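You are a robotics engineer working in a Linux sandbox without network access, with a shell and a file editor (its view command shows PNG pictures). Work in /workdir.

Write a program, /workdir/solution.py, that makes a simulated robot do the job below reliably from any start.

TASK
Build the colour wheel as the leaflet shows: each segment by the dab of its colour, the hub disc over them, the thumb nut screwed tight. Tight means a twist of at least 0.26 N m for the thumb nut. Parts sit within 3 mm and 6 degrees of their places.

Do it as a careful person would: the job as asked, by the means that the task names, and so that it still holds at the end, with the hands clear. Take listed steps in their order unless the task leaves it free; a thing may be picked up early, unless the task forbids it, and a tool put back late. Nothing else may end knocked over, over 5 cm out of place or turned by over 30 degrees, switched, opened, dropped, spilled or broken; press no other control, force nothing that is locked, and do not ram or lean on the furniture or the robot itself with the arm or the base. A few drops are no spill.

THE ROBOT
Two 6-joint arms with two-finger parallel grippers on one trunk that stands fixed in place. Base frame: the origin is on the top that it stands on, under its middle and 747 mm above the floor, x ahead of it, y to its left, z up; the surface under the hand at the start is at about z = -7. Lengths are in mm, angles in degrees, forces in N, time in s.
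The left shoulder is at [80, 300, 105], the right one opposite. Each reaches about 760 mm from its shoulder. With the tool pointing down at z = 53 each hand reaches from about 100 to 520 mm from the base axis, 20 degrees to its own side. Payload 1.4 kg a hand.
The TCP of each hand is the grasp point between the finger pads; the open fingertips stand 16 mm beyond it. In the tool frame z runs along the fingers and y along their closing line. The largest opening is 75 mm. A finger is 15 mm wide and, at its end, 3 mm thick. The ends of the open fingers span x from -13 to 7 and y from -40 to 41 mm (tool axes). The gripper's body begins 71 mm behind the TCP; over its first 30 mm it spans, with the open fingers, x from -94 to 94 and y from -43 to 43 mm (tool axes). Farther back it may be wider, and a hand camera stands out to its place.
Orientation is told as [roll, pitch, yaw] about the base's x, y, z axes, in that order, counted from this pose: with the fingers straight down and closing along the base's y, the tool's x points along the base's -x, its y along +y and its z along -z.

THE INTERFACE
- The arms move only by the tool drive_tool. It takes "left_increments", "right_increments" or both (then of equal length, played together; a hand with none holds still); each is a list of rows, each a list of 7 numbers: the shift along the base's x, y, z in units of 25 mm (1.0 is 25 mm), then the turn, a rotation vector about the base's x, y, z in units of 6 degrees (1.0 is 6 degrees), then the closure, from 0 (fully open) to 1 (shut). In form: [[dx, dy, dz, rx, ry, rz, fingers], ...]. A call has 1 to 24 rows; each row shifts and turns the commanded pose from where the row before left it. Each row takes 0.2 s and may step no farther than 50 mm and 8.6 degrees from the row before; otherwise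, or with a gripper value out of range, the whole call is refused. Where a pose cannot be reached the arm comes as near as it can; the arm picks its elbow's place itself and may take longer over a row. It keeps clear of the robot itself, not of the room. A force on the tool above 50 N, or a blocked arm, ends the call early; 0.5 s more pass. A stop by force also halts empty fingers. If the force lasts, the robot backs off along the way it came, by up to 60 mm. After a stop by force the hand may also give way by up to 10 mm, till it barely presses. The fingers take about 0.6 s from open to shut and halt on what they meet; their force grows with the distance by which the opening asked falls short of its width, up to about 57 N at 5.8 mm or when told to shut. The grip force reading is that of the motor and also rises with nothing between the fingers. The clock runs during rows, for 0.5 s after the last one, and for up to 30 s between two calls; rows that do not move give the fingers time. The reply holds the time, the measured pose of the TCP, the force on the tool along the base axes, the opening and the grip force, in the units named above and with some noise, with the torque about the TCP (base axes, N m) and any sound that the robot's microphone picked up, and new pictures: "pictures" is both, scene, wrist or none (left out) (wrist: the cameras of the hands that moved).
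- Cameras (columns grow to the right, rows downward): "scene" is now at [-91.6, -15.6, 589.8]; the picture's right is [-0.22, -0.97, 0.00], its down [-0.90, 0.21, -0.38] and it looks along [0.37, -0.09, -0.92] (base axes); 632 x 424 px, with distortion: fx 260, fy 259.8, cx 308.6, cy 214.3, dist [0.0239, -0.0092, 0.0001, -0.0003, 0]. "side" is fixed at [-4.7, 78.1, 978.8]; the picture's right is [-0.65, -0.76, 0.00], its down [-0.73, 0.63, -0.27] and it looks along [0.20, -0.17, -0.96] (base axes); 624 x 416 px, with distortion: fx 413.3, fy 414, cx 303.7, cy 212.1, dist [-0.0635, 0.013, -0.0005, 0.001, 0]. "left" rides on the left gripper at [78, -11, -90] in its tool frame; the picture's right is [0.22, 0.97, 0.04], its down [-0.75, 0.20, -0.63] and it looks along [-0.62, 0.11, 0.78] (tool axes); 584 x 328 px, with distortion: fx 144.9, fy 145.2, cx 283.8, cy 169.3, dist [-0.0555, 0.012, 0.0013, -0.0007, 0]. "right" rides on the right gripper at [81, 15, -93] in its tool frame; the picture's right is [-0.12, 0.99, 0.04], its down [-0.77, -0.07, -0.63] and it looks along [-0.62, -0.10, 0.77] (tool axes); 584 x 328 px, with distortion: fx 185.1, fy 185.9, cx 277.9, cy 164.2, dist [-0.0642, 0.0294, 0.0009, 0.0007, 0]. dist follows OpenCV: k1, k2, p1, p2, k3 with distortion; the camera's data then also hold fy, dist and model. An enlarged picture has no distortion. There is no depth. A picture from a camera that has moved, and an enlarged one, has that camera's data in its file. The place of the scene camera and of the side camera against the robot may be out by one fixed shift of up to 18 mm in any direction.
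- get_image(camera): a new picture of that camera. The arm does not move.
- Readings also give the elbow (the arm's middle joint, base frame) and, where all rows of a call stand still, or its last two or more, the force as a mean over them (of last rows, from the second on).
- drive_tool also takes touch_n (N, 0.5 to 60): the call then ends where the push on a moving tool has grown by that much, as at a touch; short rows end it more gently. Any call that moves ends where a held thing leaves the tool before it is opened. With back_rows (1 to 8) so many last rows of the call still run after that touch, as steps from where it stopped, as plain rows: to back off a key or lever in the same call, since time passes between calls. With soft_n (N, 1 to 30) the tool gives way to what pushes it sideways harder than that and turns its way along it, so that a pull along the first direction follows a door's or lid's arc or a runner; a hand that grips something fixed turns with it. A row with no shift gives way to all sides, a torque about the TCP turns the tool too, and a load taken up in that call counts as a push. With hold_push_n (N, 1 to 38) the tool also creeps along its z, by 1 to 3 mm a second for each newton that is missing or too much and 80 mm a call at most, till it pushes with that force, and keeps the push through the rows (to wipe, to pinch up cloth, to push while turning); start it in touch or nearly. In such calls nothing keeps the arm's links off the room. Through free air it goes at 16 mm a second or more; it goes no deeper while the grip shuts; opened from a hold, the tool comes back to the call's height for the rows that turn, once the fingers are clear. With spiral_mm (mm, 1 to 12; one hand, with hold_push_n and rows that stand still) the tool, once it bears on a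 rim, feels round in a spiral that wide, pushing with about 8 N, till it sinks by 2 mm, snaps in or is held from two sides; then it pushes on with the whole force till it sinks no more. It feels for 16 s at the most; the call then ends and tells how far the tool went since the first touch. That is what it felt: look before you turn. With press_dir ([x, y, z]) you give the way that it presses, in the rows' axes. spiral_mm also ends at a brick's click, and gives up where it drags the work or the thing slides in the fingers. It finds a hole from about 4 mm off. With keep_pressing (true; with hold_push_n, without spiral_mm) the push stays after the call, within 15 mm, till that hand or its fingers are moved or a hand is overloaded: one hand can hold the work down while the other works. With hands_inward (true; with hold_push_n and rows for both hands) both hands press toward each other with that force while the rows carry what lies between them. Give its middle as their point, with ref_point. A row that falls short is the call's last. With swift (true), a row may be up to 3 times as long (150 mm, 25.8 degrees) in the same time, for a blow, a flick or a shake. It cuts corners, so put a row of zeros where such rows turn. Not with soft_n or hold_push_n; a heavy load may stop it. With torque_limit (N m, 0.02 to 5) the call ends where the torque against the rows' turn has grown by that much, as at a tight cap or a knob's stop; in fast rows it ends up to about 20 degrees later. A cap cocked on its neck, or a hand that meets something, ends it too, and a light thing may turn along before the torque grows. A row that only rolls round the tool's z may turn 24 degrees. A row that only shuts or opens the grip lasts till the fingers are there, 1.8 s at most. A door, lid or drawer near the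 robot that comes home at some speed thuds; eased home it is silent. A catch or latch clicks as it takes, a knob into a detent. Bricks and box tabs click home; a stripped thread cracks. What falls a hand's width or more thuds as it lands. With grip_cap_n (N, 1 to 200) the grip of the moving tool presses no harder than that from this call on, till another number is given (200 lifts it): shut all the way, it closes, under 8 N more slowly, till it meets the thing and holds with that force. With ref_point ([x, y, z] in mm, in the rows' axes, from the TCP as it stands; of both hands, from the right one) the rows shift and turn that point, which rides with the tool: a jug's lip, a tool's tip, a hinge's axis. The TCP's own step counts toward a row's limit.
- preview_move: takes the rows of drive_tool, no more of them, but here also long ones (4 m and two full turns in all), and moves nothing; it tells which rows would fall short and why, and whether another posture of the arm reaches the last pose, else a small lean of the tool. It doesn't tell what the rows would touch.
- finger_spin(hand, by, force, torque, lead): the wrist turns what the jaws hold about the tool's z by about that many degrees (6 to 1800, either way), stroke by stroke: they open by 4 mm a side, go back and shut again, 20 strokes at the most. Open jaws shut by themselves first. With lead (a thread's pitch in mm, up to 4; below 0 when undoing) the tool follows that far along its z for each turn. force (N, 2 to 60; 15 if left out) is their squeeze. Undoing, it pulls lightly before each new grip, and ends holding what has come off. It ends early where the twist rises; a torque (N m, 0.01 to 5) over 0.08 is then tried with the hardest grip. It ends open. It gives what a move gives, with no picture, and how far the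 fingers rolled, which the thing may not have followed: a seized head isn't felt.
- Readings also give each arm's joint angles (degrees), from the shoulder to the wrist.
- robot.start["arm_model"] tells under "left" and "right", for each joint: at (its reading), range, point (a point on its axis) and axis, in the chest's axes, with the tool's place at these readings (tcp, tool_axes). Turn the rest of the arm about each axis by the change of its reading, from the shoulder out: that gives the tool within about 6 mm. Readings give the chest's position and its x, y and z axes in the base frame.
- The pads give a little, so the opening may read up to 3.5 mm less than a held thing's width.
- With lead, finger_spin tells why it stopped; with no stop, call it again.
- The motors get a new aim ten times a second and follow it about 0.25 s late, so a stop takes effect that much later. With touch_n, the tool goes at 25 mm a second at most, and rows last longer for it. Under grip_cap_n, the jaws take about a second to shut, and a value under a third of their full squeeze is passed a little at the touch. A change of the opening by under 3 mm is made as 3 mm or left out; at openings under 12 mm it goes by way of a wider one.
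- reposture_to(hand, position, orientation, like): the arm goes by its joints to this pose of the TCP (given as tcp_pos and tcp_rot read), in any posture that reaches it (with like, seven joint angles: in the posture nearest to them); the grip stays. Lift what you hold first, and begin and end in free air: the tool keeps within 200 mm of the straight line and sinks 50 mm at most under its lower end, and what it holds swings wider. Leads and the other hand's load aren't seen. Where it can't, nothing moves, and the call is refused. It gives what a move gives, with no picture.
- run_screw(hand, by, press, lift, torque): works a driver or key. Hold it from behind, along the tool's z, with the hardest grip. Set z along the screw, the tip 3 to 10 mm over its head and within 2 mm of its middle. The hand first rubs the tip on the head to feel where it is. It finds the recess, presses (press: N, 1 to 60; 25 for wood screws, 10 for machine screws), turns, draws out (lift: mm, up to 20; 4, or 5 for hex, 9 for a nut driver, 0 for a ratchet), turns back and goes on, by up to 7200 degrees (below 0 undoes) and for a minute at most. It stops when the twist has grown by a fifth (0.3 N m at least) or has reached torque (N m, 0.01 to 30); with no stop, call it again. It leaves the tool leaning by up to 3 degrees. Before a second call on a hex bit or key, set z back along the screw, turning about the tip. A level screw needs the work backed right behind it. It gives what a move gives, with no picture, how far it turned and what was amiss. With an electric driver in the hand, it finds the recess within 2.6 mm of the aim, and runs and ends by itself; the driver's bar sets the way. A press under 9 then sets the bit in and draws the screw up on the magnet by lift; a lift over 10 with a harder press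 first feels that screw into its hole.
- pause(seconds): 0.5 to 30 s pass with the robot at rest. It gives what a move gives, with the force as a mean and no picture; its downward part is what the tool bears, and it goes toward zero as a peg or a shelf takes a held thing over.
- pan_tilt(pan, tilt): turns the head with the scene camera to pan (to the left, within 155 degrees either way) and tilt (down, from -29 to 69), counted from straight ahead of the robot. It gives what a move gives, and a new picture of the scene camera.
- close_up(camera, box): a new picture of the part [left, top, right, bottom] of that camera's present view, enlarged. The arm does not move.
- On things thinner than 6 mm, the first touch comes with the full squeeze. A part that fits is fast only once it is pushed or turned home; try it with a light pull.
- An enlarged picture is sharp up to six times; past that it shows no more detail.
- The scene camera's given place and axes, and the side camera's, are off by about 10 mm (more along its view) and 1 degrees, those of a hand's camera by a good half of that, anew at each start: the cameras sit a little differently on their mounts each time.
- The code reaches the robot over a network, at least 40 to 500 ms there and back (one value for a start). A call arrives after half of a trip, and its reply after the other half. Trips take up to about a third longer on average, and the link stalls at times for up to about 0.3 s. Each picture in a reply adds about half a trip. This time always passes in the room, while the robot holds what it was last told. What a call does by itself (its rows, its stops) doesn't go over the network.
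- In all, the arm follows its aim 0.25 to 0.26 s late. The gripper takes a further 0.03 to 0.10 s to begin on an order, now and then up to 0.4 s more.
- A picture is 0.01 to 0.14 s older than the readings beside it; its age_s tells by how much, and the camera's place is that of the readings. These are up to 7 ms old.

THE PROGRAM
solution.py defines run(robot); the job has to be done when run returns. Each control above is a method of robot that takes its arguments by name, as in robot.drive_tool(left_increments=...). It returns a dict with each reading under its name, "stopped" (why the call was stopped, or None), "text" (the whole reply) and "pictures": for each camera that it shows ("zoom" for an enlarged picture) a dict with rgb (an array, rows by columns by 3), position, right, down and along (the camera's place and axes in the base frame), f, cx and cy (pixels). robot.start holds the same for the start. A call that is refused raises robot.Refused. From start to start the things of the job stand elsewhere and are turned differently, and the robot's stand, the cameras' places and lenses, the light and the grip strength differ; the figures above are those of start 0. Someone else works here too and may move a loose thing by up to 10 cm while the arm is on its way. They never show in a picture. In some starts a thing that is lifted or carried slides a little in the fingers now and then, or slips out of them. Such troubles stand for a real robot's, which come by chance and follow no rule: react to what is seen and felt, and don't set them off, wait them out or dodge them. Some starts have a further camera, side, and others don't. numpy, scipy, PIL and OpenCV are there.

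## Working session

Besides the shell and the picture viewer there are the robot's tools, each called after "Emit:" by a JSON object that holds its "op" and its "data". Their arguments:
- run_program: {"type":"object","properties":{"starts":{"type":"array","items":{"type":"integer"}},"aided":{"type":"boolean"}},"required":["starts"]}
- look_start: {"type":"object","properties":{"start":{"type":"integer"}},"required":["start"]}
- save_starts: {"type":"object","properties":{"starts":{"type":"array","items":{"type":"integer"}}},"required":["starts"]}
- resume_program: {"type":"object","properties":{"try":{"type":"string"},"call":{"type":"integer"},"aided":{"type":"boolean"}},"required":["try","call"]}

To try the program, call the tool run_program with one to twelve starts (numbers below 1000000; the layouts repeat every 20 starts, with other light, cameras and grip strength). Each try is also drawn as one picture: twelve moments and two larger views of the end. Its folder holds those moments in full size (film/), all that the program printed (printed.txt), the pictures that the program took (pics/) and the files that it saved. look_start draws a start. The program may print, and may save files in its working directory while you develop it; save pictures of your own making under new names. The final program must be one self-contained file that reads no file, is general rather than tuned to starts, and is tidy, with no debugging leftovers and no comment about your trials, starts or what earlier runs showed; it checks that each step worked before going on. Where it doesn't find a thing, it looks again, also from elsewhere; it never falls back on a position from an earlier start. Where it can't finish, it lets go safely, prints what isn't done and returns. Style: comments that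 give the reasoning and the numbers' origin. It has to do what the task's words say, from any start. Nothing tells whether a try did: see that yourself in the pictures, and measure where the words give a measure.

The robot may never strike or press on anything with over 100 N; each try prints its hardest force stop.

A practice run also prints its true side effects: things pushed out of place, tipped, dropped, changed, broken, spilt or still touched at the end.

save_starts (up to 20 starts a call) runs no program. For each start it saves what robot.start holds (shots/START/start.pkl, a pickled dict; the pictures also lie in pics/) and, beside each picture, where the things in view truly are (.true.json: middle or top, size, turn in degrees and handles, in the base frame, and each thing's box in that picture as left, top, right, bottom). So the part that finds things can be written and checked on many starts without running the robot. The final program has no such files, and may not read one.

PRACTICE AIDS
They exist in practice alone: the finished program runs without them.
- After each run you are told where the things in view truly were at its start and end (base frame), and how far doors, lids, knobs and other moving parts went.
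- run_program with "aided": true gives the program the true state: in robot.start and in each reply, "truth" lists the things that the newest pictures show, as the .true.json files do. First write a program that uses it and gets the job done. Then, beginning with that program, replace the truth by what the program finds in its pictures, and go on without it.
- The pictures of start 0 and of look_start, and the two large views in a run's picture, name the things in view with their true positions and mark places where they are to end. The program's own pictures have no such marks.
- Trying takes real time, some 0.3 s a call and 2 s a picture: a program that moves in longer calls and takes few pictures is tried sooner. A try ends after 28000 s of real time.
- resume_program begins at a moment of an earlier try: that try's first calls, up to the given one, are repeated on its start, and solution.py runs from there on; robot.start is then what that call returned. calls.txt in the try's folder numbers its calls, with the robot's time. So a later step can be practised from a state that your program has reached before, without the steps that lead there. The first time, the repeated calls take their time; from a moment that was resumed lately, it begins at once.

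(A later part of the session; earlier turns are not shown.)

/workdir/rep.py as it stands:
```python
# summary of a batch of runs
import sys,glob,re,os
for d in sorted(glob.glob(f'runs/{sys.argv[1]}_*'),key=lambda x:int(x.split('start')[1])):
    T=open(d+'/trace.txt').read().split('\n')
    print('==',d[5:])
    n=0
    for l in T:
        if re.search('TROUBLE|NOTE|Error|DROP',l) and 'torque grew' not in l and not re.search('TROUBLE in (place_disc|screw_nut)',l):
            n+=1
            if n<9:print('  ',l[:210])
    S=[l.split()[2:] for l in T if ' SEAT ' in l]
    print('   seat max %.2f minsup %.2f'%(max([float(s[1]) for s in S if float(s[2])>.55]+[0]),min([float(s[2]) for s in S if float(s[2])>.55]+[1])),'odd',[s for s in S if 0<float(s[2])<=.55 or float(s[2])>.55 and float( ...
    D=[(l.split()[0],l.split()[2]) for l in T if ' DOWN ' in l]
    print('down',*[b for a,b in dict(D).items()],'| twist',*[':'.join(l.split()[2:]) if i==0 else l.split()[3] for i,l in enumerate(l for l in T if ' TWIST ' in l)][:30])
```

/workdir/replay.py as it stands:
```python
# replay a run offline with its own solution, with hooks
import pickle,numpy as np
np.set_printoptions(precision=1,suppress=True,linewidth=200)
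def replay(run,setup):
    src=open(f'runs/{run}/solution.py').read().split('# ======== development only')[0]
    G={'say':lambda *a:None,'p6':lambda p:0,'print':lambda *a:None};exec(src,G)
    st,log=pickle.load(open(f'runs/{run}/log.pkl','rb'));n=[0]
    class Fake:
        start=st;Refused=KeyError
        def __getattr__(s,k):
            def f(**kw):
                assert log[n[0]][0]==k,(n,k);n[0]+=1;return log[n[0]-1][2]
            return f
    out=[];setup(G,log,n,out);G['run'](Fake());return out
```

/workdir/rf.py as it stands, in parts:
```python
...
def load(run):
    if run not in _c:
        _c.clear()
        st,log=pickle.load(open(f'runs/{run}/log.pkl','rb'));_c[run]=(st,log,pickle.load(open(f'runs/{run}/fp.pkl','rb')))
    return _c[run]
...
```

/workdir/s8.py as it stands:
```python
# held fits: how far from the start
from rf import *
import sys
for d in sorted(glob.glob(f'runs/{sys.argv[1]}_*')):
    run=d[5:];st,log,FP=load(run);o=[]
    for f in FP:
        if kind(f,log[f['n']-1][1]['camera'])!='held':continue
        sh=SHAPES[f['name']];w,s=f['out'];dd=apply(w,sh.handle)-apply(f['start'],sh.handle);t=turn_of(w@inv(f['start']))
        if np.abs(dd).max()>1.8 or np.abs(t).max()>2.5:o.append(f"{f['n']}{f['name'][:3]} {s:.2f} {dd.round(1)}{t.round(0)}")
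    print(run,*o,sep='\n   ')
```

Emit:
{"op": "run_program", "data": {"starts": [17,46,48,49,50,51,52,53,54,55,56,57], "aided": true}}

```text
start 17: the program ran to its end; ended at 490 s after 307 calls; force stops 0; side effects: none; picture: runs/017_start17/film.png
truly, at the start (base frame, mm): red segment middle [366.0, -276.0, 29.0], turned 78.0 degrees; orange segment middle [328.0, 129.0, 29.0], turned -82.0 degrees; yellow segment middle [247.0, 218.0, 29.0], turned -125.0 degrees; green segment middle [247.0, -249.0, 29.0], turned -141.0 degrees; blue segment middle [218.0, 106.0, 29.0], turned 56.0 degrees; purple segment middle [309.0, -357.0, 29.0], turned -57.0 degrees; hub disc middle [388.0, 193.0, 25.0], turned 21.0 degrees; thumb nut middle [430.0, -302.0, 24.0], turned 19.0 degrees; colour wheel work board middle [323.0, -71.0, 11.0], turned -86.0 degrees; colour wheel frame middle [293.0, -73.0, 39.0], turned -86.0 degrees; teal paint pot middle [279.0, -562.0, 59.0], turned -81.0 degrees; colour wheel leaflet middle [594.0, 24.0, 118.0], turned -87.0 degrees
truly, at the end (base frame, mm): red segment middle [340.0, -71.0, 46.0], turned -87.0 degrees; orange segment middle [319.0, -113.0, 46.0], turned -147.0 degrees; yellow segment middle [272.0, -114.0, 46.0], turned 153.0 degrees; green segment middle [247.0, -75.0, 46.0], turned 93.0 degrees; blue segment middle [268.0, -34.0, 46.0], turned 33.0 degrees; purple segment middle [315.0, -32.0, 46.0], turned -27.0 degrees; hub disc middle [293.0, -72.0, 48.0], turned -98.0 degrees; thumb nut middle [293.0, -73.0, 62.0], turned -66.0 degrees; teal paint pot middle [279.0, -562.0, 59.0], turned -81.0 degrees; colour wheel frame middle [293.0, -73.0, 39.0], turned -87.0 degrees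; colour wheel work board middle [323.0, -71.0, 11.0], turned -86.0 degrees

start 46: the program ran to its end; ended at 505 s after 323 calls; force stops 0; side effects: none; picture: runs/017_start46/film.png
truly, at the start (base frame, mm): red segment middle [371.0, 103.0, 26.0], turned -180.0 degrees; orange segment middle [201.0, -189.0, 26.0], turned 180.0 degrees; yellow segment middle [299.0, -223.0, 26.0], turned 91.0 degrees; green segment middle [300.0, 221.0, 26.0], turned -95.0 degrees; blue segment middle [235.0, 122.0, 26.0], turned 23.0 degrees; purple segment middle [203.0, -282.0, 26.0], turned -115.0 degrees; hub disc middle [402.0, 196.0, 23.0], turned 146.0 degrees; thumb nut middle [331.0, -301.0, 22.0], turned -133.0 degrees; colour wheel leaflet middle [568.0, -159.0, 120.0], turned -99.0 degrees; round wax brush middle [645.0, 161.0, 72.0], turned -18.0 degrees; colour wheel work board middle [293.0, -42.0, 9.0], turned -97.0 degrees; colour wheel frame middle [265.0, -38.0, 36.0], turned -97.0 degrees
truly, at the end (base frame, mm): red segment middle [309.0, -44.0, 43.0], turned -98.0 degrees; orange segment middle [282.0, -80.0, 43.0], turned -158.0 degrees; yellow segment middle [238.0, -73.0, 43.0], turned 142.0 degrees; green segment middle [221.0, -32.0, 43.0], turned 82.0 degrees; blue segment middle [248.0, 4.0, 43.0], turned 21.0 degrees; purple segment middle [293.0, -3.0, 43.0], turned -38.0 degrees; hub disc middle [265.0, -38.0, 45.0], turned 106.0 degrees; thumb nut middle [265.0, -38.0, 59.0], turned 141.0 degrees; colour wheel frame middle [265.0, -38.0, 36.0], turned -98.0 degrees; colour wheel work board middle [293.0, -41.0, 9.0], turned -97.0 degrees; colour wheel leaflet middle [568.0, -159.0, 120.0], turned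 -99.0 degrees

start 48: the program ran to its end; ended at 606 s after 327 calls; force stops 0; side effects: none; picture: runs/017_start48/film.png
truly, at the start (base frame, mm): red segment middle [294.0, 300.0, 32.0], turned -56.0 degrees; orange segment middle [224.0, 238.0, 32.0], turned -89.0 degrees; yellow segment middle [356.0, 220.0, 32.0], turned 99.0 degrees; green segment middle [240.0, -235.0, 32.0], turned -39.0 degrees; blue segment middle [193.0, -102.0, 32.0], turned -153.0 degrees; purple segment middle [330.0, -145.0, 32.0], turned 69.0 degrees; hub disc middle [411.0, 286.0, 29.0], turned -158.0 degrees; thumb nut middle [324.0, -202.0, 27.0], turned 117.0 degrees; round wax brush middle [567.0, -340.0, 77.0], turned 141.0 degrees; teal paint pot middle [654.0, 348.0, 64.0], turned 91.0 degrees; colour wheel work board middle [302.0, 43.0, 14.0], turned -96.0 degrees; colour wheel frame middle [273.0, 46.0, 42.0], turned -96.0 degrees; colour wheel leaflet middle [576.0, 4.0, 123.0], turned -91.0 degrees; teal t-shirt middle [479.0, -651.0, 35.0], its own corners (two of the hem, then the upper outer ends) [[399.0, -647.0, 4.0], [472.0, -647.0, 4.0], [517.0, -755.0, 4.0], [433.0, -569.0, 4.0]], the middle of its top edge [559.0, -683.0, 8.0], 20% lying open; wash basket middle [475.0, -660.0, 42.0], turned -96.0 degrees
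truly, at the end (base frame, mm): red segment middle [318.0, 40.0, 49.0], turned -98.0 degrees; orange segment middle [291.0, 4.0, 49.0], turned -157.0 degrees; yellow segment middle [245.0, 10.0, 49.0], turned 143.0 degrees; green segment middle [228.0, 52.0, 49.0], turned 82.0 degrees; blue segment middle [256.0, 88.0, 49.0], turned 22.0 degrees; purple segment middle [302.0, 83.0, 49.0], turned -38.0 degrees; hub disc middle [273.0, 46.0, 51.0], turned 155.0 degrees; thumb nut middle [273.0, 46.0, 65.0], turned 168.0 degrees; round wax brush middle [567.0, -340.0, 77.0], turned 141.0 degrees; colour wheel frame middle [273.0, 46.0, 42.0], turned -98.0 degrees; colour wheel work board middle [302.0, 43.0, 14.0], turned -96.0 degrees; folded teal t-shirt middle [45.0, -673.0, 29.0], turned -95.0 degrees; teal t-shirt middle [479.0, -651.0, 35.0], its own corners (two of the hem, then the upper outer ends) [[399.0, -647.0, 4.0], [472.0, -647.0, 4.0], [517.0, -755.0, 4.0], [433.0, -569.0, 4.0]], the middle of its top edge [559.0, -683.0, 8.0], 20% lying open; folded teal t-shirt middle [56.0, -670.0, 8.0], turned -98.0 degrees; teal paint pot middle [654.0, 348.0, 64.0], turned 91.0 degrees; wash basket middle [475.0, -660.0, 42.0], turned -96.0 degrees

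start 49: the program ran to its end; ended at 581 s after 318 calls; force stops 0; side effects: none; picture: runs/017_start49/film.png
truly, at the start (base frame, mm): red segment middle [245.0, -95.0, 33.0], turned -124.0 degrees; orange segment middle [393.0, 214.0, 33.0], turned -13.0 degrees; yellow segment middle [294.0, -236.0, 33.0], turned 73.0 degrees; green segment middle [305.0, 340.0, 33.0], turned 112.0 degrees; blue segment middle [385.0, -121.0, 33.0], turned 50.0 degrees; purple segment middle [254.0, 214.0, 33.0], turned -139.0 degrees; hub disc middle [438.0, 303.0, 29.0], turned 60.0 degrees; thumb nut middle [411.0, -184.0, 28.0], turned 166.0 degrees; colour wheel frame middle [313.0, 52.0, 43.0], turned -93.0 degrees; colour wheel work board middle [342.0, 50.0, 15.0], turned -93.0 degrees; colour wheel leaflet middle [624.0, 79.0, 123.0], turned -99.0 degrees; teal t-shirt middle [558.0, -633.0, 35.0], its own corners (two of the hem, then the upper outer ends) [[479.0, -633.0, 4.0], [551.0, -629.0, 4.0], [602.0, -734.0, 4.0], [508.0, -553.0, 4.0]], the middle of its top edge [641.0, -660.0, 8.0], 20% lying open; wash basket middle [555.0, -642.0, 41.0], turned -93.0 degrees
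truly, at the end (base frame, mm): red segment middle [359.0, 49.0, 50.0], turned -94.0 degrees; orange segment middle [333.0, 12.0, 50.0], turned -154.0 degrees; yellow segment middle [286.0, 15.0, 50.0], turned 146.0 degrees; green segment middle [266.0, 57.0, 50.0], turned 86.0 degrees; blue segment middle [293.0, 94.0, 50.0], turned 26.0 degrees; purple segment middle [339.0, 92.0, 50.0], turned -34.0 degrees; hub disc middle [313.0, 54.0, 52.0], turned 11.0 degrees; thumb nut middle [313.0, 53.0, 66.0], turned 103.0 degrees; colour wheel frame middle [313.0, 53.0, 43.0], turned -94.0 degrees; colour wheel work board middle [342.0, 51.0, 15.0], turned -93.0 degrees; folded teal t-shirt middle [127.0, -679.0, 29.0], turned -92.0 degrees; folded teal t-shirt middle [137.0, -675.0, 8.0], turned -94.0 degrees
Looking again: the yellow is not where it seemed to be.

start 50: the program ran to its end; ended at 502 s after 320 calls; force stops 0; side effects: none; picture: runs/017_start50/film.png
truly, at the start (base frame, mm): red segment middle [266.0, 239.0, 31.0], turned -141.0 degrees; orange segment middle [340.0, 143.0, 31.0], turned -102.0 degrees; yellow segment middle [339.0, -194.0, 31.0], turned -137.0 degrees; green segment middle [203.0, -200.0, 31.0], turned -103.0 degrees; blue segment middle [244.0, -287.0, 31.0], turned 70.0 degrees; purple segment middle [218.0, 166.0, 31.0], turned 176.0 degrees; hub disc middle [382.0, 232.0, 28.0], turned -49.0 degrees; thumb nut middle [354.0, -291.0, 26.0], turned 127.0 degrees; white paint pot middle [597.0, -315.0, 62.0], turned 67.0 degrees; colour wheel work board middle [294.0, -18.0, 13.0], turned -92.0 degrees; colour wheel frame middle [265.0, -17.0, 41.0], turned -92.0 degrees; colour wheel leaflet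 middle [582.0, 27.0, 120.0], turned -88.0 degrees; teal t-shirt middle [526.0, -696.0, 33.0], its own corners (two of the hem, then the upper outer ends) [[447.0, -698.0, 3.0], [520.0, -692.0, 3.0], [572.0, -796.0, 2.0], [474.0, -618.0, 2.0]], the middle of its top edge [609.0, -722.0, 6.0], 20% lying open; wash basket middle [523.0, -706.0, 38.0], turned -92.0 degrees
truly, at the end (base frame, mm): red segment middle [311.0, -20.0, 48.0], turned -93.0 degrees; orange segment middle [286.0, -58.0, 48.0], turned -153.0 degrees; yellow segment middle [240.0, -55.0, 48.0], turned 147.0 degrees; green segment middle [220.0, -15.0, 48.0], turned 87.0 degrees; blue segment middle [245.0, 24.0, 48.0], turned 27.0 degrees; purple segment middle [290.0, 21.0, 48.0], turned -33.0 degrees; hub disc middle [265.0, -17.0, 50.0], turned -98.0 degrees; thumb nut middle [265.0, -17.0, 64.0], turned -2.0 degrees; colour wheel frame middle [265.0, -17.0, 41.0], turned -93.0 degrees; colour wheel work board middle [294.0, -18.0, 13.0], turned -92.0 degrees; white paint pot middle [597.0, -315.0, 62.0], turned 67.0 degrees

start 51: the program ran to its end; ended at 483 s after 291 calls; force stops 0; side effects: none; picture: runs/017_start51/film.png
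truly, at the start (base frame, mm): red segment middle [371.0, 180.0, 34.0], turned -155.0 degrees; orange segment middle [215.0, -184.0, 34.0], turned -178.0 degrees; yellow segment middle [293.0, 293.0, 34.0], turned -137.0 degrees; green segment middle [247.0, 183.0, 34.0], turned 91.0 degrees; blue segment middle [266.0, -265.0, 34.0], turned -10.0 degrees; purple segment middle [323.0, -186.0, 34.0], turned -108.0 degrees; hub disc middle [421.0, 254.0, 30.0], turned 8.0 degrees; thumb nut middle [383.0, -243.0, 29.0], turned -38.0 degrees; teal paint pot middle [300.0, -456.0, 64.0], turned -150.0 degrees; round wax brush middle [155.0, -466.0, 78.0], turned -19.0 degrees; colour wheel work board middle [318.0, -2.0, 15.0], turned -94.0 degrees; colour wheel frame middle [289.0, 0.0, 44.0], turned -94.0 degrees; colour wheel leaflet middle [614.0, 25.0, 121.0], turned -95.0 degrees; teal t-shirt middle [524.0, -689.0, 34.0], its own corners (two of the hem, then the upper outer ends) [[445.0, -688.0, 4.0], [517.0, -685.0, 4.0], [566.0, -791.0, 4.0], [475.0, -608.0, 4.0]], the middle of its top edge [606.0, -717.0, 8.0], 20% lying open; wash basket middle [520.0, -698.0, 37.0], turned -94.0 degrees
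truly, at the end (base frame, mm): red segment middle [336.0, -4.0, 52.0], turned -95.0 degrees; orange segment middle [308.0, -43.0, 52.0], turned -155.0 degrees; yellow segment middle [262.0, -38.0, 52.0], turned 145.0 degrees; green segment middle [241.0, 5.0, 52.0], turned 85.0 degrees; blue segment middle [269.0, 44.0, 52.0], turned 24.0 degrees; purple segment middle [316.0, 39.0, 52.0], turned -35.0 degrees; hub disc middle [288.0, 0.0, 53.0], turned -41.0 degrees; thumb nut middle [289.0, 0.0, 68.0], turned 67.0 degrees; round wax brush middle [155.0, -466.0, 78.0], turned -19.0 degrees; teal paint pot middle [300.0, -456.0, 64.0], turned -150.0 degrees; colour wheel frame middle [289.0, 0.0, 44.0], turned -95.0 degrees; colour wheel work board middle [318.0, -2.0, 15.0], turned -94.0 degrees; folded teal t-shirt middle [92.0, -728.0, 29.0], turned -93.0 degrees; folded teal t-shirt middle [102.0, -724.0, 8.0], turned -95.0 degrees

start 52: the program ran to its end; ended at 507 s after 319 calls; force stops 0; side effects: none; picture: runs/017_start52/film.png
truly, at the start (base frame, mm): red segment middle [328.0, 253.0, 30.0], turned 94.0 degrees; orange segment middle [380.0, 147.0, 30.0], turned -78.0 degrees; yellow segment middle [231.0, -152.0, 30.0], turned -150.0 degrees; green segment middle [263.0, -258.0, 30.0], turned -138.0 degrees; blue segment middle [357.0, -170.0, 30.0], turned 31.0 degrees; purple segment middle [279.0, 166.0, 30.0], turned -5.0 degrees; hub disc middle [430.0, 237.0, 27.0], turned 129.0 degrees; thumb nut middle [365.0, -269.0, 26.0], turned 130.0 degrees; water cup middle [409.0, -467.0, 47.0], turned -146.0 degrees; colour wheel leaflet middle [601.0, -96.0, 122.0], turned -87.0 degrees; colour wheel work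 board middle [328.0, -8.0, 13.0], turned -95.0 degrees; colour wheel frame middle [300.0, -5.0, 41.0], turned -95.0 degrees; teal t-shirt middle [525.0, -697.0, 33.0], its own corners (two of the hem, then the upper outer ends) [[446.0, -695.0, 2.0], [519.0, -693.0, 2.0], [566.0, -799.0, 2.0], [477.0, -616.0, 2.0]], the middle of its top edge [607.0, -726.0, 6.0], 20% lying open; wash basket middle [522.0, -706.0, 38.0], turned -95.0 degrees
truly, at the end (base frame, mm): red segment middle [344.0, -10.0, 47.0], turned -96.0 degrees; orange segment middle [318.0, -46.0, 47.0], turned -156.0 degrees; yellow segment middle [274.0, -42.0, 47.0], turned 144.0 degrees; green segment middle [255.0, -1.0, 47.0], turned 84.0 degrees; blue segment middle [282.0, 36.0, 47.0], turned 24.0 degrees; purple segment middle [326.0, 31.0, 47.0], turned -36.0 degrees; hub disc middle [299.0, -5.0, 49.0], turned 90.0 degrees; thumb nut middle [300.0, -5.0, 63.0], turned 46.0 degrees; water cup middle [409.0, -467.0, 47.0], turned -146.0 degrees; colour wheel frame middle [300.0, -5.0, 41.0], turned -96.0 degrees; colour wheel work board middle [328.0, -8.0, 13.0], turned -95.0 degrees

start 53: the program ran to its end; ended at 572 s after 328 calls; force stops 0; side effects: none; picture: runs/017_start53/film.png
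truly, at the start (base frame, mm): red segment middle [368.0, -100.0, 28.0], turned -140.0 degrees; orange segment middle [404.0, 208.0, 28.0], turned 27.0 degrees; yellow segment middle [244.0, -135.0, 28.0], turned 99.0 degrees; green segment middle [322.0, 313.0, 28.0], turned 55.0 degrees; blue segment middle [273.0, 211.0, 28.0], turned 33.0 degrees; purple segment middle [284.0, -214.0, 28.0], turned 97.0 degrees; hub disc middle [432.0, 302.0, 24.0], turned 111.0 degrees; thumb nut middle [390.0, -208.0, 23.0], turned -142.0 degrees; water cup middle [580.0, -362.0, 44.0], turned -84.0 degrees; colour wheel leaflet middle [623.0, 139.0, 116.0], turned -102.0 degrees; colour wheel frame middle [308.0, 56.0, 38.0], turned -93.0 degrees; colour wheel work board middle [337.0, 54.0, 10.0], turned -93.0 degrees; teal t-shirt middle [551.0, -630.0, 30.0], its own corners (two of the hem, then the upper outer ends) [[472.0, -630.0, 0.0], [544.0, -626.0, 0.0], [595.0, -731.0, -1.0], [501.0, -550.0, -1.0]], the middle of its top edge [634.0, -657.0, 3.0], 20% lying open; wash basket middle [548.0, -639.0, 34.0], turned -93.0 degrees
truly, at the end (base frame, mm): red segment middle [354.0, 53.0, 45.0], turned -94.0 degrees; orange segment middle [327.0, 15.0, 45.0], turned -154.0 degrees; yellow segment middle [282.0, 18.0, 45.0], turned 146.0 degrees; green segment middle [263.0, 59.0, 45.0], turned 86.0 degrees; blue segment middle [288.0, 97.0, 45.0], turned 25.0 degrees; purple segment middle [333.0, 93.0, 45.0], turned -34.0 degrees; hub disc middle [307.0, 56.0, 47.0], turned 136.0 degrees; thumb nut middle [308.0, 56.0, 60.0], turned -120.0 degrees; colour wheel frame middle [308.0, 56.0, 38.0], turned -94.0 degrees; colour wheel work board middle [337.0, 54.0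, 10.0], turned -93.0 degrees; water cup middle [580.0, -362.0, 44.0], turned -84.0 degrees; folded teal t-shirt middle [120.0, -674.0, 24.0], turned -92.0 degrees; folded teal t-shirt middle [130.0, -671.0, 3.0], turned -95.0 degrees

start 54: the program ran to its end; ended at 501 s after 314 calls; force stops 0; side effects: none; picture: runs/017_start54/film.png
truly, at the start (base frame, mm): red segment middle [383.0, 146.0, 34.0], turned -107.0 degrees; orange segment middle [227.0, -194.0, 34.0], turned -95.0 degrees; yellow segment middle [266.0, 236.0, 34.0], turned -59.0 degrees; green segment middle [353.0, -223.0, 34.0], turned -59.0 degrees; blue segment middle [257.0, -313.0, 34.0], turned -55.0 degrees; purple segment middle [207.0, 169.0, 34.0], turned -158.0 degrees; hub disc middle [415.0, 232.0, 30.0], turned -167.0 degrees; thumb nut middle [391.0, -293.0, 29.0], turned -63.0 degrees; round wax brush middle [523.0, 408.0, 77.0], turned -9.0 degrees; teal paint pot middle [312.0, 492.0, 64.0], turned -91.0 degrees; colour wheel work board middle [315.0, -24.0, 15.0], turned -93.0 degrees; colour wheel frame middle [285.0, -22.0, 44.0], turned -93.0 degrees; colour wheel leaflet middle [618.0, 80.0, 127.0], turned -88.0 degrees; white paint pot middle [95.0, -544.0, 64.0], turned 119.0 degrees; teal t-shirt middle [527.0, -709.0, 35.0], its own corners (two of the hem, then the upper outer ends) [[448.0, -708.0, 5.0], [521.0, -704.0, 5.0], [571.0, -810.0, 4.0], [477.0, -629.0, 4.0]], the middle of its top edge [610.0, -736.0, 8.0], 20% lying open; wash basket middle [524.0, -718.0, 44.0], turned -93.0 degrees
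truly, at the end (base frame, mm): red segment middle [333.0, -26.0, 51.0], turned -95.0 degrees; orange segment middle [306.0, -65.0, 51.0], turned -155.0 degrees; yellow segment middle [259.0, -60.0, 51.0], turned 145.0 degrees; green segment middle [239.0, -18.0, 51.0], turned 85.0 degrees; blue segment middle [266.0, 20.0, 51.0], turned 25.0 degrees; purple segment middle [312.0, 17.0, 51.0], turned -35.0 degrees; hub disc middle [286.0, -21.0, 53.0], turned -161.0 degrees; thumb nut middle [285.0, -22.0, 67.0], turned 40.0 degrees; teal paint pot middle [312.0, 492.0, 64.0], turned -91.0 degrees; white paint pot middle [95.0, -544.0, 64.0], turned 119.0 degrees; round wax brush middle [523.0, 408.0, 77.0], turned -9.0 degrees; colour wheel frame middle [285.0, -22.0, 44.0], turned -95.0 degrees; colour wheel work board middle [315.0, -24.0, 15.0], turned -93.0 degrees

start 55: the program ran to its end; ended at 506 s after 334 calls; force stops 0; side effects: none; picture: runs/017_start55/film.png
truly, at the start (base frame, mm): red segment middle [216.0, -224.0, 30.0], turned 96.0 degrees; orange segment middle [264.0, -312.0, 30.0], turned -174.0 degrees; yellow segment middle [299.0, 252.0, 30.0], turned -126.0 degrees; green segment middle [219.0, 164.0, 30.0], turned -165.0 degrees; blue segment middle [347.0, 127.0, 30.0], turned -140.0 degrees; purple segment middle [348.0, -195.0, 30.0], turned -60.0 degrees; hub disc middle [409.0, 218.0, 26.0], turned 80.0 degrees; thumb nut middle [363.0, -308.0, 25.0], turned 91.0 degrees; water cup middle [240.0, 446.0, 46.0], turned 65.0 degrees; colour wheel work board middle [313.0, -33.0, 12.0], turned -93.0 degrees; colour wheel frame middle [284.0, -32.0, 40.0], turned -93.0 degrees; round wax brush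 middle [702.0, 289.0, 74.0], turned 141.0 degrees; colour wheel leaflet middle [614.0, -71.0, 126.0], turned -95.0 degrees; teal t-shirt middle [529.0, -717.0, 32.0], its own corners (two of the hem, then the upper outer ends) [[450.0, -717.0, 1.0], [522.0, -713.0, 1.0], [573.0, -818.0, 1.0], [478.0, -637.0, 1.0]], the middle of its top edge [611.0, -744.0, 5.0], 20% lying open
truly, at the end (base frame, mm): red segment middle [330.0, -35.0, 47.0], turned -94.0 degrees; orange segment middle [303.0, -73.0, 47.0], turned -154.0 degrees; yellow segment middle [258.0, -69.0, 47.0], turned 146.0 degrees; green segment middle [238.0, -28.0, 47.0], turned 86.0 degrees; blue segment middle [264.0, 11.0, 47.0], turned 26.0 degrees; purple segment middle [310.0, 6.0, 47.0], turned -34.0 degrees; hub disc middle [283.0, -32.0, 49.0], turned -16.0 degrees; thumb nut middle [284.0, -32.0, 63.0], turned 62.0 degrees; water cup middle [240.0, 446.0, 46.0], turned 65.0 degrees; colour wheel frame middle [284.0, -32.0, 40.0], turned -94.0 degrees; colour wheel work board middle [313.0, -33.0, 12.0], turned -93.0 degrees

start 56: the program ran to its end; ended at 654 s after 383 calls; force stops 0; side effects: none; picture: runs/017_start56/film.png
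truly, at the start (base frame, mm): red segment middle [376.0, 113.0, 32.0], turned 50.0 degrees; orange segment middle [315.0, 256.0, 32.0], turned 118.0 degrees; yellow segment middle [336.0, -213.0, 32.0], turned -103.0 degrees; green segment middle [222.0, -179.0, 32.0], turned 75.0 degrees; blue segment middle [250.0, 173.0, 32.0], turned 85.0 degrees; purple segment middle [265.0, -268.0, 32.0], turned 75.0 degrees; hub disc middle [425.0, 213.0, 29.0], turned -142.0 degrees; thumb nut middle [341.0, -282.0, 28.0], turned -146.0 degrees; round wax brush middle [496.0, 411.0, 78.0], turned -88.0 degrees; colour wheel leaflet middle [609.0, -125.0, 128.0], turned -95.0 degrees; white paint pot middle [612.0, -499.0, 64.0], turned -70.0 degrees; colour wheel work board middle [317.0, -26.0, 15.0], turned -96.0 degrees; colour wheel frame middle [289.0, -23.0, 42.0], turned -96.0 degrees; water cup middle [78.0, -512.0, 49.0], turned -177.0 degrees; teal t-shirt middle [493.0, -721.0, 35.0], its own corners (two of the hem, then the upper outer ends) [[414.0, -717.0, 5.0], [487.0, -717.0, 5.0], [531.0, -825.0, 4.0], [448.0, -638.0, 4.0]], the middle of its top edge [574.0, -753.0, 8.0], 20% lying open
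truly, at the end (base frame, mm): red segment middle [334.0, -29.0, 49.0], turned -98.0 degrees; orange segment middle [307.0, -65.0, 49.0], turned -158.0 degrees; yellow segment middle [261.0, -59.0, 49.0], turned 143.0 degrees; green segment middle [245.0, -17.0, 49.0], turned 82.0 degrees; blue segment middle [272.0, 18.0, 49.0], turned 22.0 degrees; purple segment middle [317.0, 13.0, 49.0], turned -38.0 degrees; hub disc middle [290.0, -23.0, 51.0], turned -159.0 degrees; thumb nut middle [289.0, -23.0, 65.0], turned -162.0 degrees; water cup middle [78.0, -512.0, 49.0], turned -177.0 degrees; round wax brush middle [496.0, 411.0, 78.0], turned -88.0 degrees; colour wheel frame middle [289.0, -23.0, 42.0], turned -98.0 degrees; colour wheel work board middle [317.0, -26.0, 15.0], turned -96.0 degrees

start 57: the program ran to its end; ended at 518 s after 311 calls; force stops 0; side effects: none; picture: runs/017_start57/film.png
truly, at the start (base frame, mm): red segment middle [366.0, -276.0, 29.0], turned 78.0 degrees; orange segment middle [328.0, 129.0, 29.0], turned -82.0 degrees; yellow segment middle [247.0, 218.0, 29.0], turned -125.0 degrees; green segment middle [247.0, -249.0, 29.0], turned -141.0 degrees; blue segment middle [218.0, 106.0, 29.0], turned 56.0 degrees; purple segment middle [309.0, -357.0, 29.0], turned -57.0 degrees; hub disc middle [388.0, 193.0, 25.0], turned 21.0 degrees; thumb nut middle [430.0, -302.0, 24.0], turned 19.0 degrees; colour wheel work board middle [323.0, -71.0, 11.0], turned -86.0 degrees; colour wheel frame middle [293.0, -73.0, 39.0], turned -86.0 degrees; teal paint pot middle [279.0, -562.0, 59.0], turned -81.0 degrees; colour wheel leaflet middle [594.0, 24.0, 118.0], turned -87.0 degrees
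truly, at the end (base frame, mm): red segment middle [341.0, -71.0, 46.0], turned -87.0 degrees; orange segment middle [319.0, -113.0, 46.0], turned -147.0 degrees; yellow segment middle [272.0, -115.0, 46.0], turned 153.0 degrees; green segment middle [247.0, -75.0, 46.0], turned 93.0 degrees; blue segment middle [268.0, -34.0, 46.0], turned 33.0 degrees; purple segment middle [315.0, -32.0, 46.0], turned -27.0 degrees; hub disc middle [293.0, -73.0, 48.0], turned -100.0 degrees; thumb nut middle [293.0, -73.0, 62.0], turned -67.0 degrees; teal paint pot middle [279.0, -562.0, 59.0], turned -81.0 degrees; colour wheel frame middle [293.0, -73.0, 39.0], turned -87.0 degrees; colour wheel work board middle [323.0, -71.0, 11.0], turned -86.0 degrees
Looking again: the purple is not where it seemed to be.
```

```bash
cd /workdir && python3 rep.py 017; python3 s8.py 017 | grep -B1 '^ '; python3 s13.py 017
```

```text
== 017_start17
   seat max 1.15 minsup 0.95 odd [] down 3.0 1.6 0.9 0.3 1.6 1.4 1.4 -0.3 1.2 0.2 2.0 1.0 -7.2 -6.5 | twist 2036:0.11 0.27 0.33 0.39 0.46 0.53
== 017_start46
   seat max 0.85 minsup 0.94 odd [] down 1.4 1.0 1.5 0.9 1.2 -0.1 1.8 1.3 1.4 0.8 2.2 0.9 0.2 -8.5 -4.0 | twist 2407:0.05 0.2 0.31 0.3 0.43 0.49
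== 017_start48
   seat max 1.48 minsup 0.94 odd [] down 0.5 -0.3 1.7 0.8 2.0 1.5 1.3 1.3 2.3 1.7 4.5 4.1 1.4 -7.4 -6.9 | twist 1892:0.03 0.28 0.3 0.27 0.28 0.25 0.22 0.42 0.38 0.4 0.43 0.41 0.32 0.05 0.15 0.17 0.17 0.31 0.36 0.28 0.21 0.28 0.32 0.46
== 017_start49
   [86] TROUBLE in grasp the yellow is not where it seemed to be
   seat max 1.32 minsup 0.90 odd [] down 0.8 0.2 1.4 0.5 1.1 -0.3 1.2 0.6 2.0 -0.4 0.6 -0.2 -7.5 -5.6 | twist 2003:0.11 0.27 0.36 0.39 0.56
== 017_start50
   seat max 1.16 minsup 0.91 odd [] down 1.1 0.0 1.7 0.1 1.1 -0.1 0.9 -0.1 1.7 0.9 1.4 1.0 -10.0 -4.3 | twist 2449:0.22 0.24 0.38 0.43 0.48
== 017_start51
   seat max 1.32 minsup 0.91 odd [] down 0.9 0.4 1.4 0.7 2.3 1.8 1.8 0.8 3.4 2.1 1.3 0.6 -8.7 -7.6 | twist 1841:0.12 0.34 0.34 0.31 0.48 0.52
== 017_start52
   seat max 1.13 minsup 0.95 odd [] down 1.8 1.0 1.8 0.6 1.3 1.0 1.9 1.1 2.9 1.2 1.9 1.2 -5.0 -4.8 | twist 2399:0.13 0.23 0.34 0.42 0.5
== 017_start53
   seat max 1.17 minsup 0.95 odd [] down 5.1 5.5 4.3 4.6 4.4 3.4 1.4 0.7 1.4 0.5 1.8 0.7 1.5 0.5 0.9 0.1 -6.1 0.8 -4.3 | twist 1934:0.14 0.27 0.14 0.23 0.29 0.35 0.49 0.42
== 017_start54
   seat max 1.37 minsup 0.90 odd [] down 3.2 1.9 1.7 0.9 2.8 2.3 1.2 0.9 2.3 1.4 1.2 0.6 -9.1 -5.2 | twist 2216:0.12 0.2 0.27 0.32 0.26 0.35 0.45 0.4 0.41 0.42 0.35 0.46 0.5
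== 017_start55
   seat max 1.23 minsup 0.93 odd [] down 1.1 0.5 1.9 1.2 2.5 2.0 1.5 1.3 1.2 -0.3 2.2 1.0 -8.8 -5.9 | twist 1611:0.11 0.2 0.19 0.21 0.23 0.22 0.33 0.17 0.25 0.18 0.25 0.18 0.25 0.04 0.1 0.26 0.25 0.19 0.18 0.28 0.3 0.24 0.26 0.3 0.34 0.34 0.11 0.26 0.38 0.5
== 017_start56
   seat max 1.20 minsup 0.93 odd [] down 0.7 0.1 4.0 2.2 1.3 0.2 0.9 0.3 0.4 -0.0 1.4 0.7 0.0 0.0 -6.9 -4.9 | twist 2328:0.16 0.14 0.18 0.16 0.23 0.33 0.32 0.37 0.36 0.24 0.17 0.1 0.09 0.04 0.05 0.01 0.12 0.23 0.26 0.22 0.19 0.14 0.23 0.26 0.33 0.3 0.31 0.16 0.08 0.09
== 017_start57
   [159] TROUBLE in grasp the purple is not where it seemed to be
   seat max 1.33 minsup 0.96 odd [] down 0.8 0.2 3.4 1.5 1.8 1.5 1.3 0.1 0.7 0.0 2.2 1.1 -8.2 -6.4 | twist 2036:0.14 0.24 0.32 0.38 0.43 0.53
017_start46
   232nut 1.00 [ 1.7  0.  -2.1][-0.  1.  0.]
017_start48
   167pur 0.96 [ 2.  -0.2  0.7][ 0.  0. -0.]
--
017_start50
   226nut 1.00 [ 1.2 -0.  -3.3][-0.  1.  0.]
--
017_start52
   116gre 0.99 [ 2.4 -0.1  0.4][ 0. -0.  0.]
017_start53
   239nut 0.95 [ 1.3  0.  -2.6][ 0.  0. -0.]
017_start54
   198dis 0.96 [-2.  -0.1 -1.4][ 0.  0. -0.]
017_start55
   231nut 0.99 [ 1.6 -0.  -2.9][-0.  1.  0.]
start17 [-0.3  0.1 -0.3] [ 1.3  0.1 -1.3] or18 ye6
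start46 [ 0.2  0.  -0.2] [ 0.5  0.3 -0.8]
start48 [ 0.2 -0.  -0.6] [ 1.4  0.6 -2.3]
start49 [-0.2  0.4 -0.4] [ 0.9 -0.2 -1.1] nu6
start50 [-0.3 -0.2  0. ] [ 0.7  0.6 -0.6]
start51 [ 0.7 -0.2 -0.9] [ 1.7  0.1 -2.4]
start52 [ 0.2 -0.4  0.3] [ 1.3  0.4 -0.7]
start53 [ 0.5  0.2 -0.1] [-0.7 -0.5  0.7] re6 pu12 nu12
start54 [-0.1  0.3 -0.8] [ 1.4  0.5 -1.7]
start55 [-0.1 -0.7  0.3] [ 0.4  0.9 -0.4]
start56 [-0.6  0.4 -0. ] [ 0.9 -0.  -1.5]
start57 [-0.3 -0.7 -0.8] [ 1.1  0.7 -1.4] or18 ye6
disc 26 [-0.1 -0.  -0.3] [0.4 0.5 0.5]
nut 24 [ 0.9  0.3 -1.1] [0.7 0.4 0.9]
```

```bash
cd /workdir && cat > tw.py <<'EOF'
import sys,re
T=open(f'runs/{sys.argv[1]}/trace.txt').read().split('\n')
i=[k for k,l in enumerate(T) if 'TWIST' in l][0]
for k in range(i-4,len(T)):
    l=T[k]
    if 'let_go' in l:break
    if 'move' in l:
        l=re.sub(r'\s+',' ',l).replace('move r','').replace('[ ','[').replace('True','')
        print(l,T[k+1].split()[-1] if 'TWIST' in T[k+1] else '')
EOF
python3 tw.py 017_start56
```

```text
[329]  0 F [0.4 0.9 0.8] T [10 -6 -1] op 25.9 50.0 q46 [66. -97.]  
[330]  27 [0.9 -2.1 1.7] [0.2 -0. -164.4] F [-0.3 2.1 -0.5] T [9 -13 -3] op 25.9 50.0 q46 [67. -82.]  
[331]  1 [0.1 -1. 1. ] [-0.3 -0.3 2.2] F [1.2 -2.2 -0.4] T [15 -11 19] op 25.9 49.4 q46 [68. -81.]  0.16
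[332]  1 [0.2 -1. 0.9] [-0.3 -0.1 2.6] F [0.3 -0.4 -0.7] T [-19 18 17] op 25.9 49.5 q46 [68. -78.]  0.14
[333]  1 [-0. -0.8 0.9] [-0.3 -0.2 2.8] F [1.1 0.2 -0.4] T [-14 15 21] op 25.9 49.6 q46 [68. -74.]  0.18
[334]  1 [-0.3 -0.7 0.9] [-0.4 -0.1 3.1] F [0. -0.3 0.6] T [-14 12 19] op 25.9 49.8 q46 [68. -71.]  0.16
[335]  1 [0.1 -0.6 0.9] [-0.4 -0.3 3.4] F [1.3 -1.2 -0.1] T [-15 11 26] op 25.9 50.2 q46 [69. -68.]  0.23
[336]  1 [-0.2 -0.5 0.8] [-0.5 -0.2 3.6] F [-1.4 -2.6 0.4] T [12 -14 36] op 25.9 50.3 q46 [69. -65.]  0.33
[337]  1 [0.1 -0.1 1. ] [-0.5 -0.4 4.1] F [0.6 0.8 0.3] T [-12 24 35] op 26.2 49.5 q46 [69. -62.]  0.32
[338]  1 [0. 0.6 0.9] [-0.4 -0.5 4.3] F [0.6 0.1 2.1] T [-3 10 40] op 26.2 49.9 q46 [69. -59.]  0.37
[339]  1 [-0.1 0.8 0.9] [-0.2 -0.6 4.6] F [0.5 -0.9 0.5] T [-18 27 39] op 26.2 49.7 q46 [69. -56.]  0.36
[340]  1 [-0.1 0.9 1.1] [0. -0.3 3.6] F [1. 0.5 2. ] T [-18 22 27] op 26.2 50.5 q46 [69. -52.]  0.24
[341]  1 [-0. 1. 1.1] [0.1 -0.6 3.2] F [0.9 0.1 1.6] T [-13 19 20] op 26.2 49.8 q46 [69. -48.]  0.17
[342]  1 [0.2 0.3 1. ] [-0.1 -0.4 2.1] F [0.2 -0.4 0.2] T [-13 23 13] op 26.2 49.8 q46 [70. -44.]  0.1
[343]  1 [0.4 0. 1. ] [0.2 -0.7 2.3] F [-0.8 0.7 3.2] T [-8 18 12] op 25.9 50.2 q46 [70. -41.]  0.09
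[344]  0 F [-0.4 -0.2 0.6] T [1 -1 3] op 42.9 0.1 q46 [70. -40.]  
[345]  8 [-0.2 -1.3 -2.2] [-0.3 0. -0. ] F [1.6 2.1 0.7] T [-3 -1 -5] op 42.9 0.1 q46 [66. -97.]  
[346]  1 [-0.6 -0.6 -1.4] [-0.2 0.1 -0. ] F [0.4 -0.3 -0.7] T [1 -1 -1] op 42.9 0.1 q46 [66. -96.]  
[347]  1 [1.4 1.5 2. ] [0.3 -0.2 0.2] F [0.2 1.7 0.4] T [-8 1 -10] op 42.9 0.0 q46 [67. -97.]  
[348]  0 F [1.4 0.2 1. ] T [-10 2 0] op 26.2 50.2 q46 [67. -97.]  
[349]  27 [0.8 -0.7 3.1] [-0.2 -0.1 -152. ] F [0.6 2. 2.5] T [10 -2 -24] op 26.2 49.9 q46 [67. -94.]  
[350]  1 [-0.2 0.4 1.9] [0.1 -0.3 2.5] F [0.4 0.4 2.7] T [9 0 7] op 26.2 49.8 q46 [66. -93.]  0.04
[351]  1 [-0.5 -0. 1.8] [-0. -0.3 2.6] F [-0.1 -1.2 1.2] T [10 -6 8] op 26.2 49.7 q46 [67. -90.]  0.05
[352]  1 [-0.5 0. 1.8] [0.4 -0.4 3.2] F [0.3 1.7 -0.4] T [-36 18 4] op 25.9 50.0 q46 [67. -87.]  0.01
[353]  1 [-0.7 0.3 1.9] [0.1 -0.3 3.5] F [0.7 1.1 1. ] T [-23 23 15] op 25.9 50.0 q46 [67. -84.]  0.12
[354]  1 [-1. 0.6 1.7] [-0.1 -0.5 3.9] F [0.3 -1.3 -0.9] T [0 -1 26] op 25.9 49.8 q46 [67. -80.]  0.23
[355]  1 [-1.1 1. 1.8] [-0.2 -0.4 4.2] F [0.4 -1.5 0.6] T [-7 13 29] op 25.9 49.8 q46 [68. -77.]  0.26
[356]  1 [-1.3 1.1 2.1] [-0.3 -0.3 4.4] F [-0.3 -1.5 -0.1] T [-15 14 25] op 25.9 49.9 q46 [68. -74.]  0.22
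[357]  1 [-1.2 1.4 2.1] [-0.3 -0.3 3.8] F [0.1 -1.2 0.3] T [1 -4 22] op 25.9 50.5 q46 [69. -70.]  0.19
[358]  1 [-1.5 2.1 2.2] [-0.2 -0.5 4. ] F [-0.2 0. 0.4] T [-14 18 17] op 25.9 50.0 q46 [69. -67.]  0.14
[359]  1 [-1.6 2.6 2.1] [0.2 -0.6 4.8] F [0.8 0.9 2.6] T [-28 29 26] op 25.9 49.6 q46 [68. -64.]  0.23
[360]  1 [-1.6 3.2 2.1] [-0.1 -0.4 4.9] F [0.4 1.1 0.8] T [-24 32 29] op 25.9 49.5 q46 [69. -61.]  0.26
[361]  1 [-1.8 3.8 2.2] [0.3 -0.2 5. ] F [-0.2 1.3 1.5] T [-22 31 36] op 26.2 50.0 q46 [69. -58.]  0.33
[362]  1 [-1.5 4.2 2. ] [0.6 -0.5 5.1] F [0.1 1.8 2.8] T [-23 36 33] op 26.2 50.3 q46 [69. -55.]  0.3
[363]  0 F [1.1 1.4 0.8] T [-1 4 2] op 42.2 0.1 q46 [69. -52.]  
[364]  7 [-0.9 -0.1 -0.8] [-0.4 -0. 1.2] F [3. 2.7 0.2] T [-2 2 -4] op 42.2 0.0 q46 [67. -97.]  
[365]  0 F [-0.3 0. 1.3] T [27 -15 5] op 26.2 49.8 q46 [67. -97.]  
[366]  27 [-0.9 0. 1. ] [-0.2 -0.1 -150. ] F [0.9 0.9 0.6] T [16 3 -6] op 26.2 49.8 q46 [66. -96.]  
[367]  1 [-1.1 1.2 0.2] [-0. 0.2 2.3] F [0.7 1.3 -0.6] T [5 -4 34] op 26.2 49.9 q46 [67. -95.]  0.31
[368]  1 [-0.9 0.4 0.1] [-0.1 0.2 2.4] F [-0.2 -0.2 -0.7] T [0 2 19] op 26.2 49.9 q46 [67. -92.]  0.16
[369]  1 [-0.5 0.3 0.2] [-0.1 0.1 2. ] F [1.3 0.8 0.2] T [-18 8 11] op 26.2 49.9 q46 [67. -88.]  0.08
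[370]  1 [-0.7 0.4 0.2] [0. -0. 2.2] F [1.6 -0.3 0.6] T [-9 11 12] op 25.9 49.9 q46 [67. -84.]  0.09
[371]  1 [-0.6 0.4 -0. ] [-0. 0.1 2.6] F [-1.1 -0.4 0.3] T [9 -8 16] op 25.9 50.0 q46 [67. -81.]  0.13
[372]  1 [-0.2 0.2 -0.1] [-0. 0.3 3.1] F [0. -1. 0.3] T [-7 17 27] op 25.9 50.1 q46 [68. -79.]  0.24
[373]  1 [-0.4 0.5 -0.1] [0.1 0.1 3.8] F [0.9 0. 0.2] T [-15 25 31] op 25.9 49.8 q46 [68. -76.]  0.28
[374]  1 [-0.4 0.9 0.2] [-0. 0.2 3.3] F [2.4 0.4 0.1] T [-8 13 36] op 25.9 49.8 q46 [68. -72.]  0.33
[375]  1 [-0.5 0.9 -0.1] [0.3 -0.1 2.9] F [-0.3 0.6 2.3] T [-13 12 21] op 25.9 49.7 q46 [68. -68.]  0.18
[376]  1 [-0.6 0.9 0.1] [0.1 0.1 3. ] F [0.7 0.4 1.1] T [-14 15 32] op 25.9 50.2 q46 [68. -65.]  0.29
[377]  1 [-0.1 0.9 0.1] [0.1 0.2 3.5] F [0.8 -0.3 0.1] T [0 2 33] op 25.9 50.0 q46 [69. -62.]  0.3
[378]  1 [0.2 1.1 0.4] [0.1 0. 4. ] F [1.2 2.6 0.2] T [-2 6 34] op 26.2 49.6 q46 [69. -59.]  0.31
[379]  1 [-0.1 1.2 0.1] [-0.1 0.2 4. ] F [-0.2 -1.6 -0.3] T [-5 -7 41] op 26.2 49.7 q46 [70. -56.]  0.38
```

```bash
cd /workdir && python3 - <<'EOF'
import pickle
st,log=pickle.load(open('runs/017_start56/log.pkl','rb'))
print(log[335][2]['text']);print(log[329][2]['stopped'])
calls=[l[1] for l in log[329:379]]
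box=log[-1][1]['box'];cx,cy=(box[0]+box[2])//2,(box[1]+box[3])//2
open('solution.py','w').write(f'''
calls={calls}
def run(robot):
    def show(tag,x):
        t={{k['name']:k for k in robot.close_up(camera='right',box=[220,100,360,240])['truth']}};n=t['thumb nut']
        print(tag,x['right_tcp_rot'][2],x['right_wrist_torque'][2],x['right_opening'],'nut',n['yaw'],n['centre'][2],t['colour wheel frame']['yaw'],t.get('hub disc',{{}}).get('yaw'),file=f,flush=True)
    f=open('trace.txt','w')
    show(0,robot.start)
    for i,c in enumerate(calls):
        show(330+i,robot.drive_tool(**c))
    for tq in (0.3,0.4,0.6):
        x=robot.finger_spin(hand='right',by=120,force=57,torque=tq);show('spin',x);print([l for l in x['text'].split('\\n') if not l.startswith(('left','right','chest','head'))],file=f)
''')
EOF
```

```text
clock: 586.9
left_tcp_pos: [229.1, 356.1, 246.8]
left_tcp_rot: [2.1, -25.8, 0.3]
left_force: [0.0, -0.7, -0.3]
left_mean force: [0.54, -0.3, 0.06]
left_wrist_torque: [-0.01, 0.01, 0.01]
left_opening: 66.9
left_grip_force: 0.1
left_joint angles: [-20.0, -26.0, 0.0, 96.0, 84.9, 83.5, -17.8]
left_elbow: [-30.2, 266.9, 342.2]
right_tcp_pos: [285.1, -24.4, 76.3]
right_tcp_rot: [0.6, -2.0, 121.2]
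right_force: [-1.4, -2.6, 0.4]
right_mean force: [-0.92, -2.89, 0.02]
right_wrist_torque: [0.12, -0.14, 0.36]
right_opening: 25.9
right_grip_force: 50.3
right_joint angles: [56.2, 22.5, 0.0, 88.2, 68.9, 88.0, -64.9]
right_elbow: [127.1, -199.1, 348.9]
right joints allow a turn about the tool's z of: [190.0, -50.0]
chest position: [0.1, -0.0, 104.9]
chest axes: [[1.0, 0.0, 0.0], [0.0, 1.0, 0.0], [0.0, 0.0, 1.0]]
head pan, tilt: [0.1, 60.0]
stopped in row 4 (right hand): the torque grew by the amount asked; the commanded pose is now the measured one
```

Emit:
{"op": "resume_program", "data": {"try": "017_start56", "call": 329, "aided": true}}

```text
start 56: the program ran to its end; ended at 767 s after 107 calls; force stops 0; side effects: the hand isn't clear of segment purple; picture: runs/018_start56/film.png
truly, at the start (base frame, mm): red segment middle [376.0, 113.0, 32.0], turned 50.0 degrees; orange segment middle [315.0, 256.0, 32.0], turned 118.0 degrees; yellow segment middle [336.0, -213.0, 32.0], turned -103.0 degrees; green segment middle [222.0, -179.0, 32.0], turned 75.0 degrees; blue segment middle [250.0, 173.0, 32.0], turned 85.0 degrees; purple segment middle [265.0, -268.0, 32.0], turned 75.0 degrees; hub disc middle [425.0, 213.0, 29.0], turned -142.0 degrees; thumb nut middle [341.0, -282.0, 28.0], turned -146.0 degrees; round wax brush middle [496.0, 411.0, 78.0], turned -88.0 degrees; colour wheel leaflet middle [609.0, -125.0, 128.0], turned -95.0 degrees; white paint pot middle [612.0, -499.0, 64.0], turned -70.0 degrees; colour wheel work board middle [317.0, -26.0, 15.0], turned -96.0 degrees; colour wheel frame middle [289.0, -23.0, 42.0], turned -96.0 degrees; water cup middle [78.0, -512.0, 49.0], turned -177.0 degrees;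 teal t-shirt middle [493.0, -721.0, 35.0], its own corners (two of the hem, then the upper outer ends) [[414.0, -717.0, 5.0], [487.0, -717.0, 5.0], [531.0, -825.0, 4.0], [448.0, -638.0, 4.0]], the middle of its top edge [574.0, -753.0, 8.0], 20% lying open
truly, at the end (base frame, mm): red segment middle [334.0, -28.0, 49.0], turned -96.0 degrees; orange segment middle [309.0, -65.0, 49.0], turned -156.0 degrees; yellow segment middle [263.0, -60.0, 49.0], turned 144.0 degrees; green segment middle [245.0, -19.0, 49.0], turned 84.0 degrees; blue segment middle [272.0, 18.0, 49.0], turned 24.0 degrees; purple segment middle [316.0, 14.0, 49.0], turned -36.0 degrees; hub disc middle [290.0, -23.0, 51.0], turned -160.0 degrees; thumb nut middle [290.0, -23.0, 65.0], turned -167.0 degrees; colour wheel frame middle [290.0, -23.0, 42.0], turned -96.0 degrees; colour wheel work board middle [317.0, -26.0, 15.0], turned -96.0 degrees; round wax brush middle [496.0, 411.0, 78.0], turned -88.0 degrees; colour wheel leaflet middle [609.0, -125.0, 128.0], turned -95.0 degrees
```

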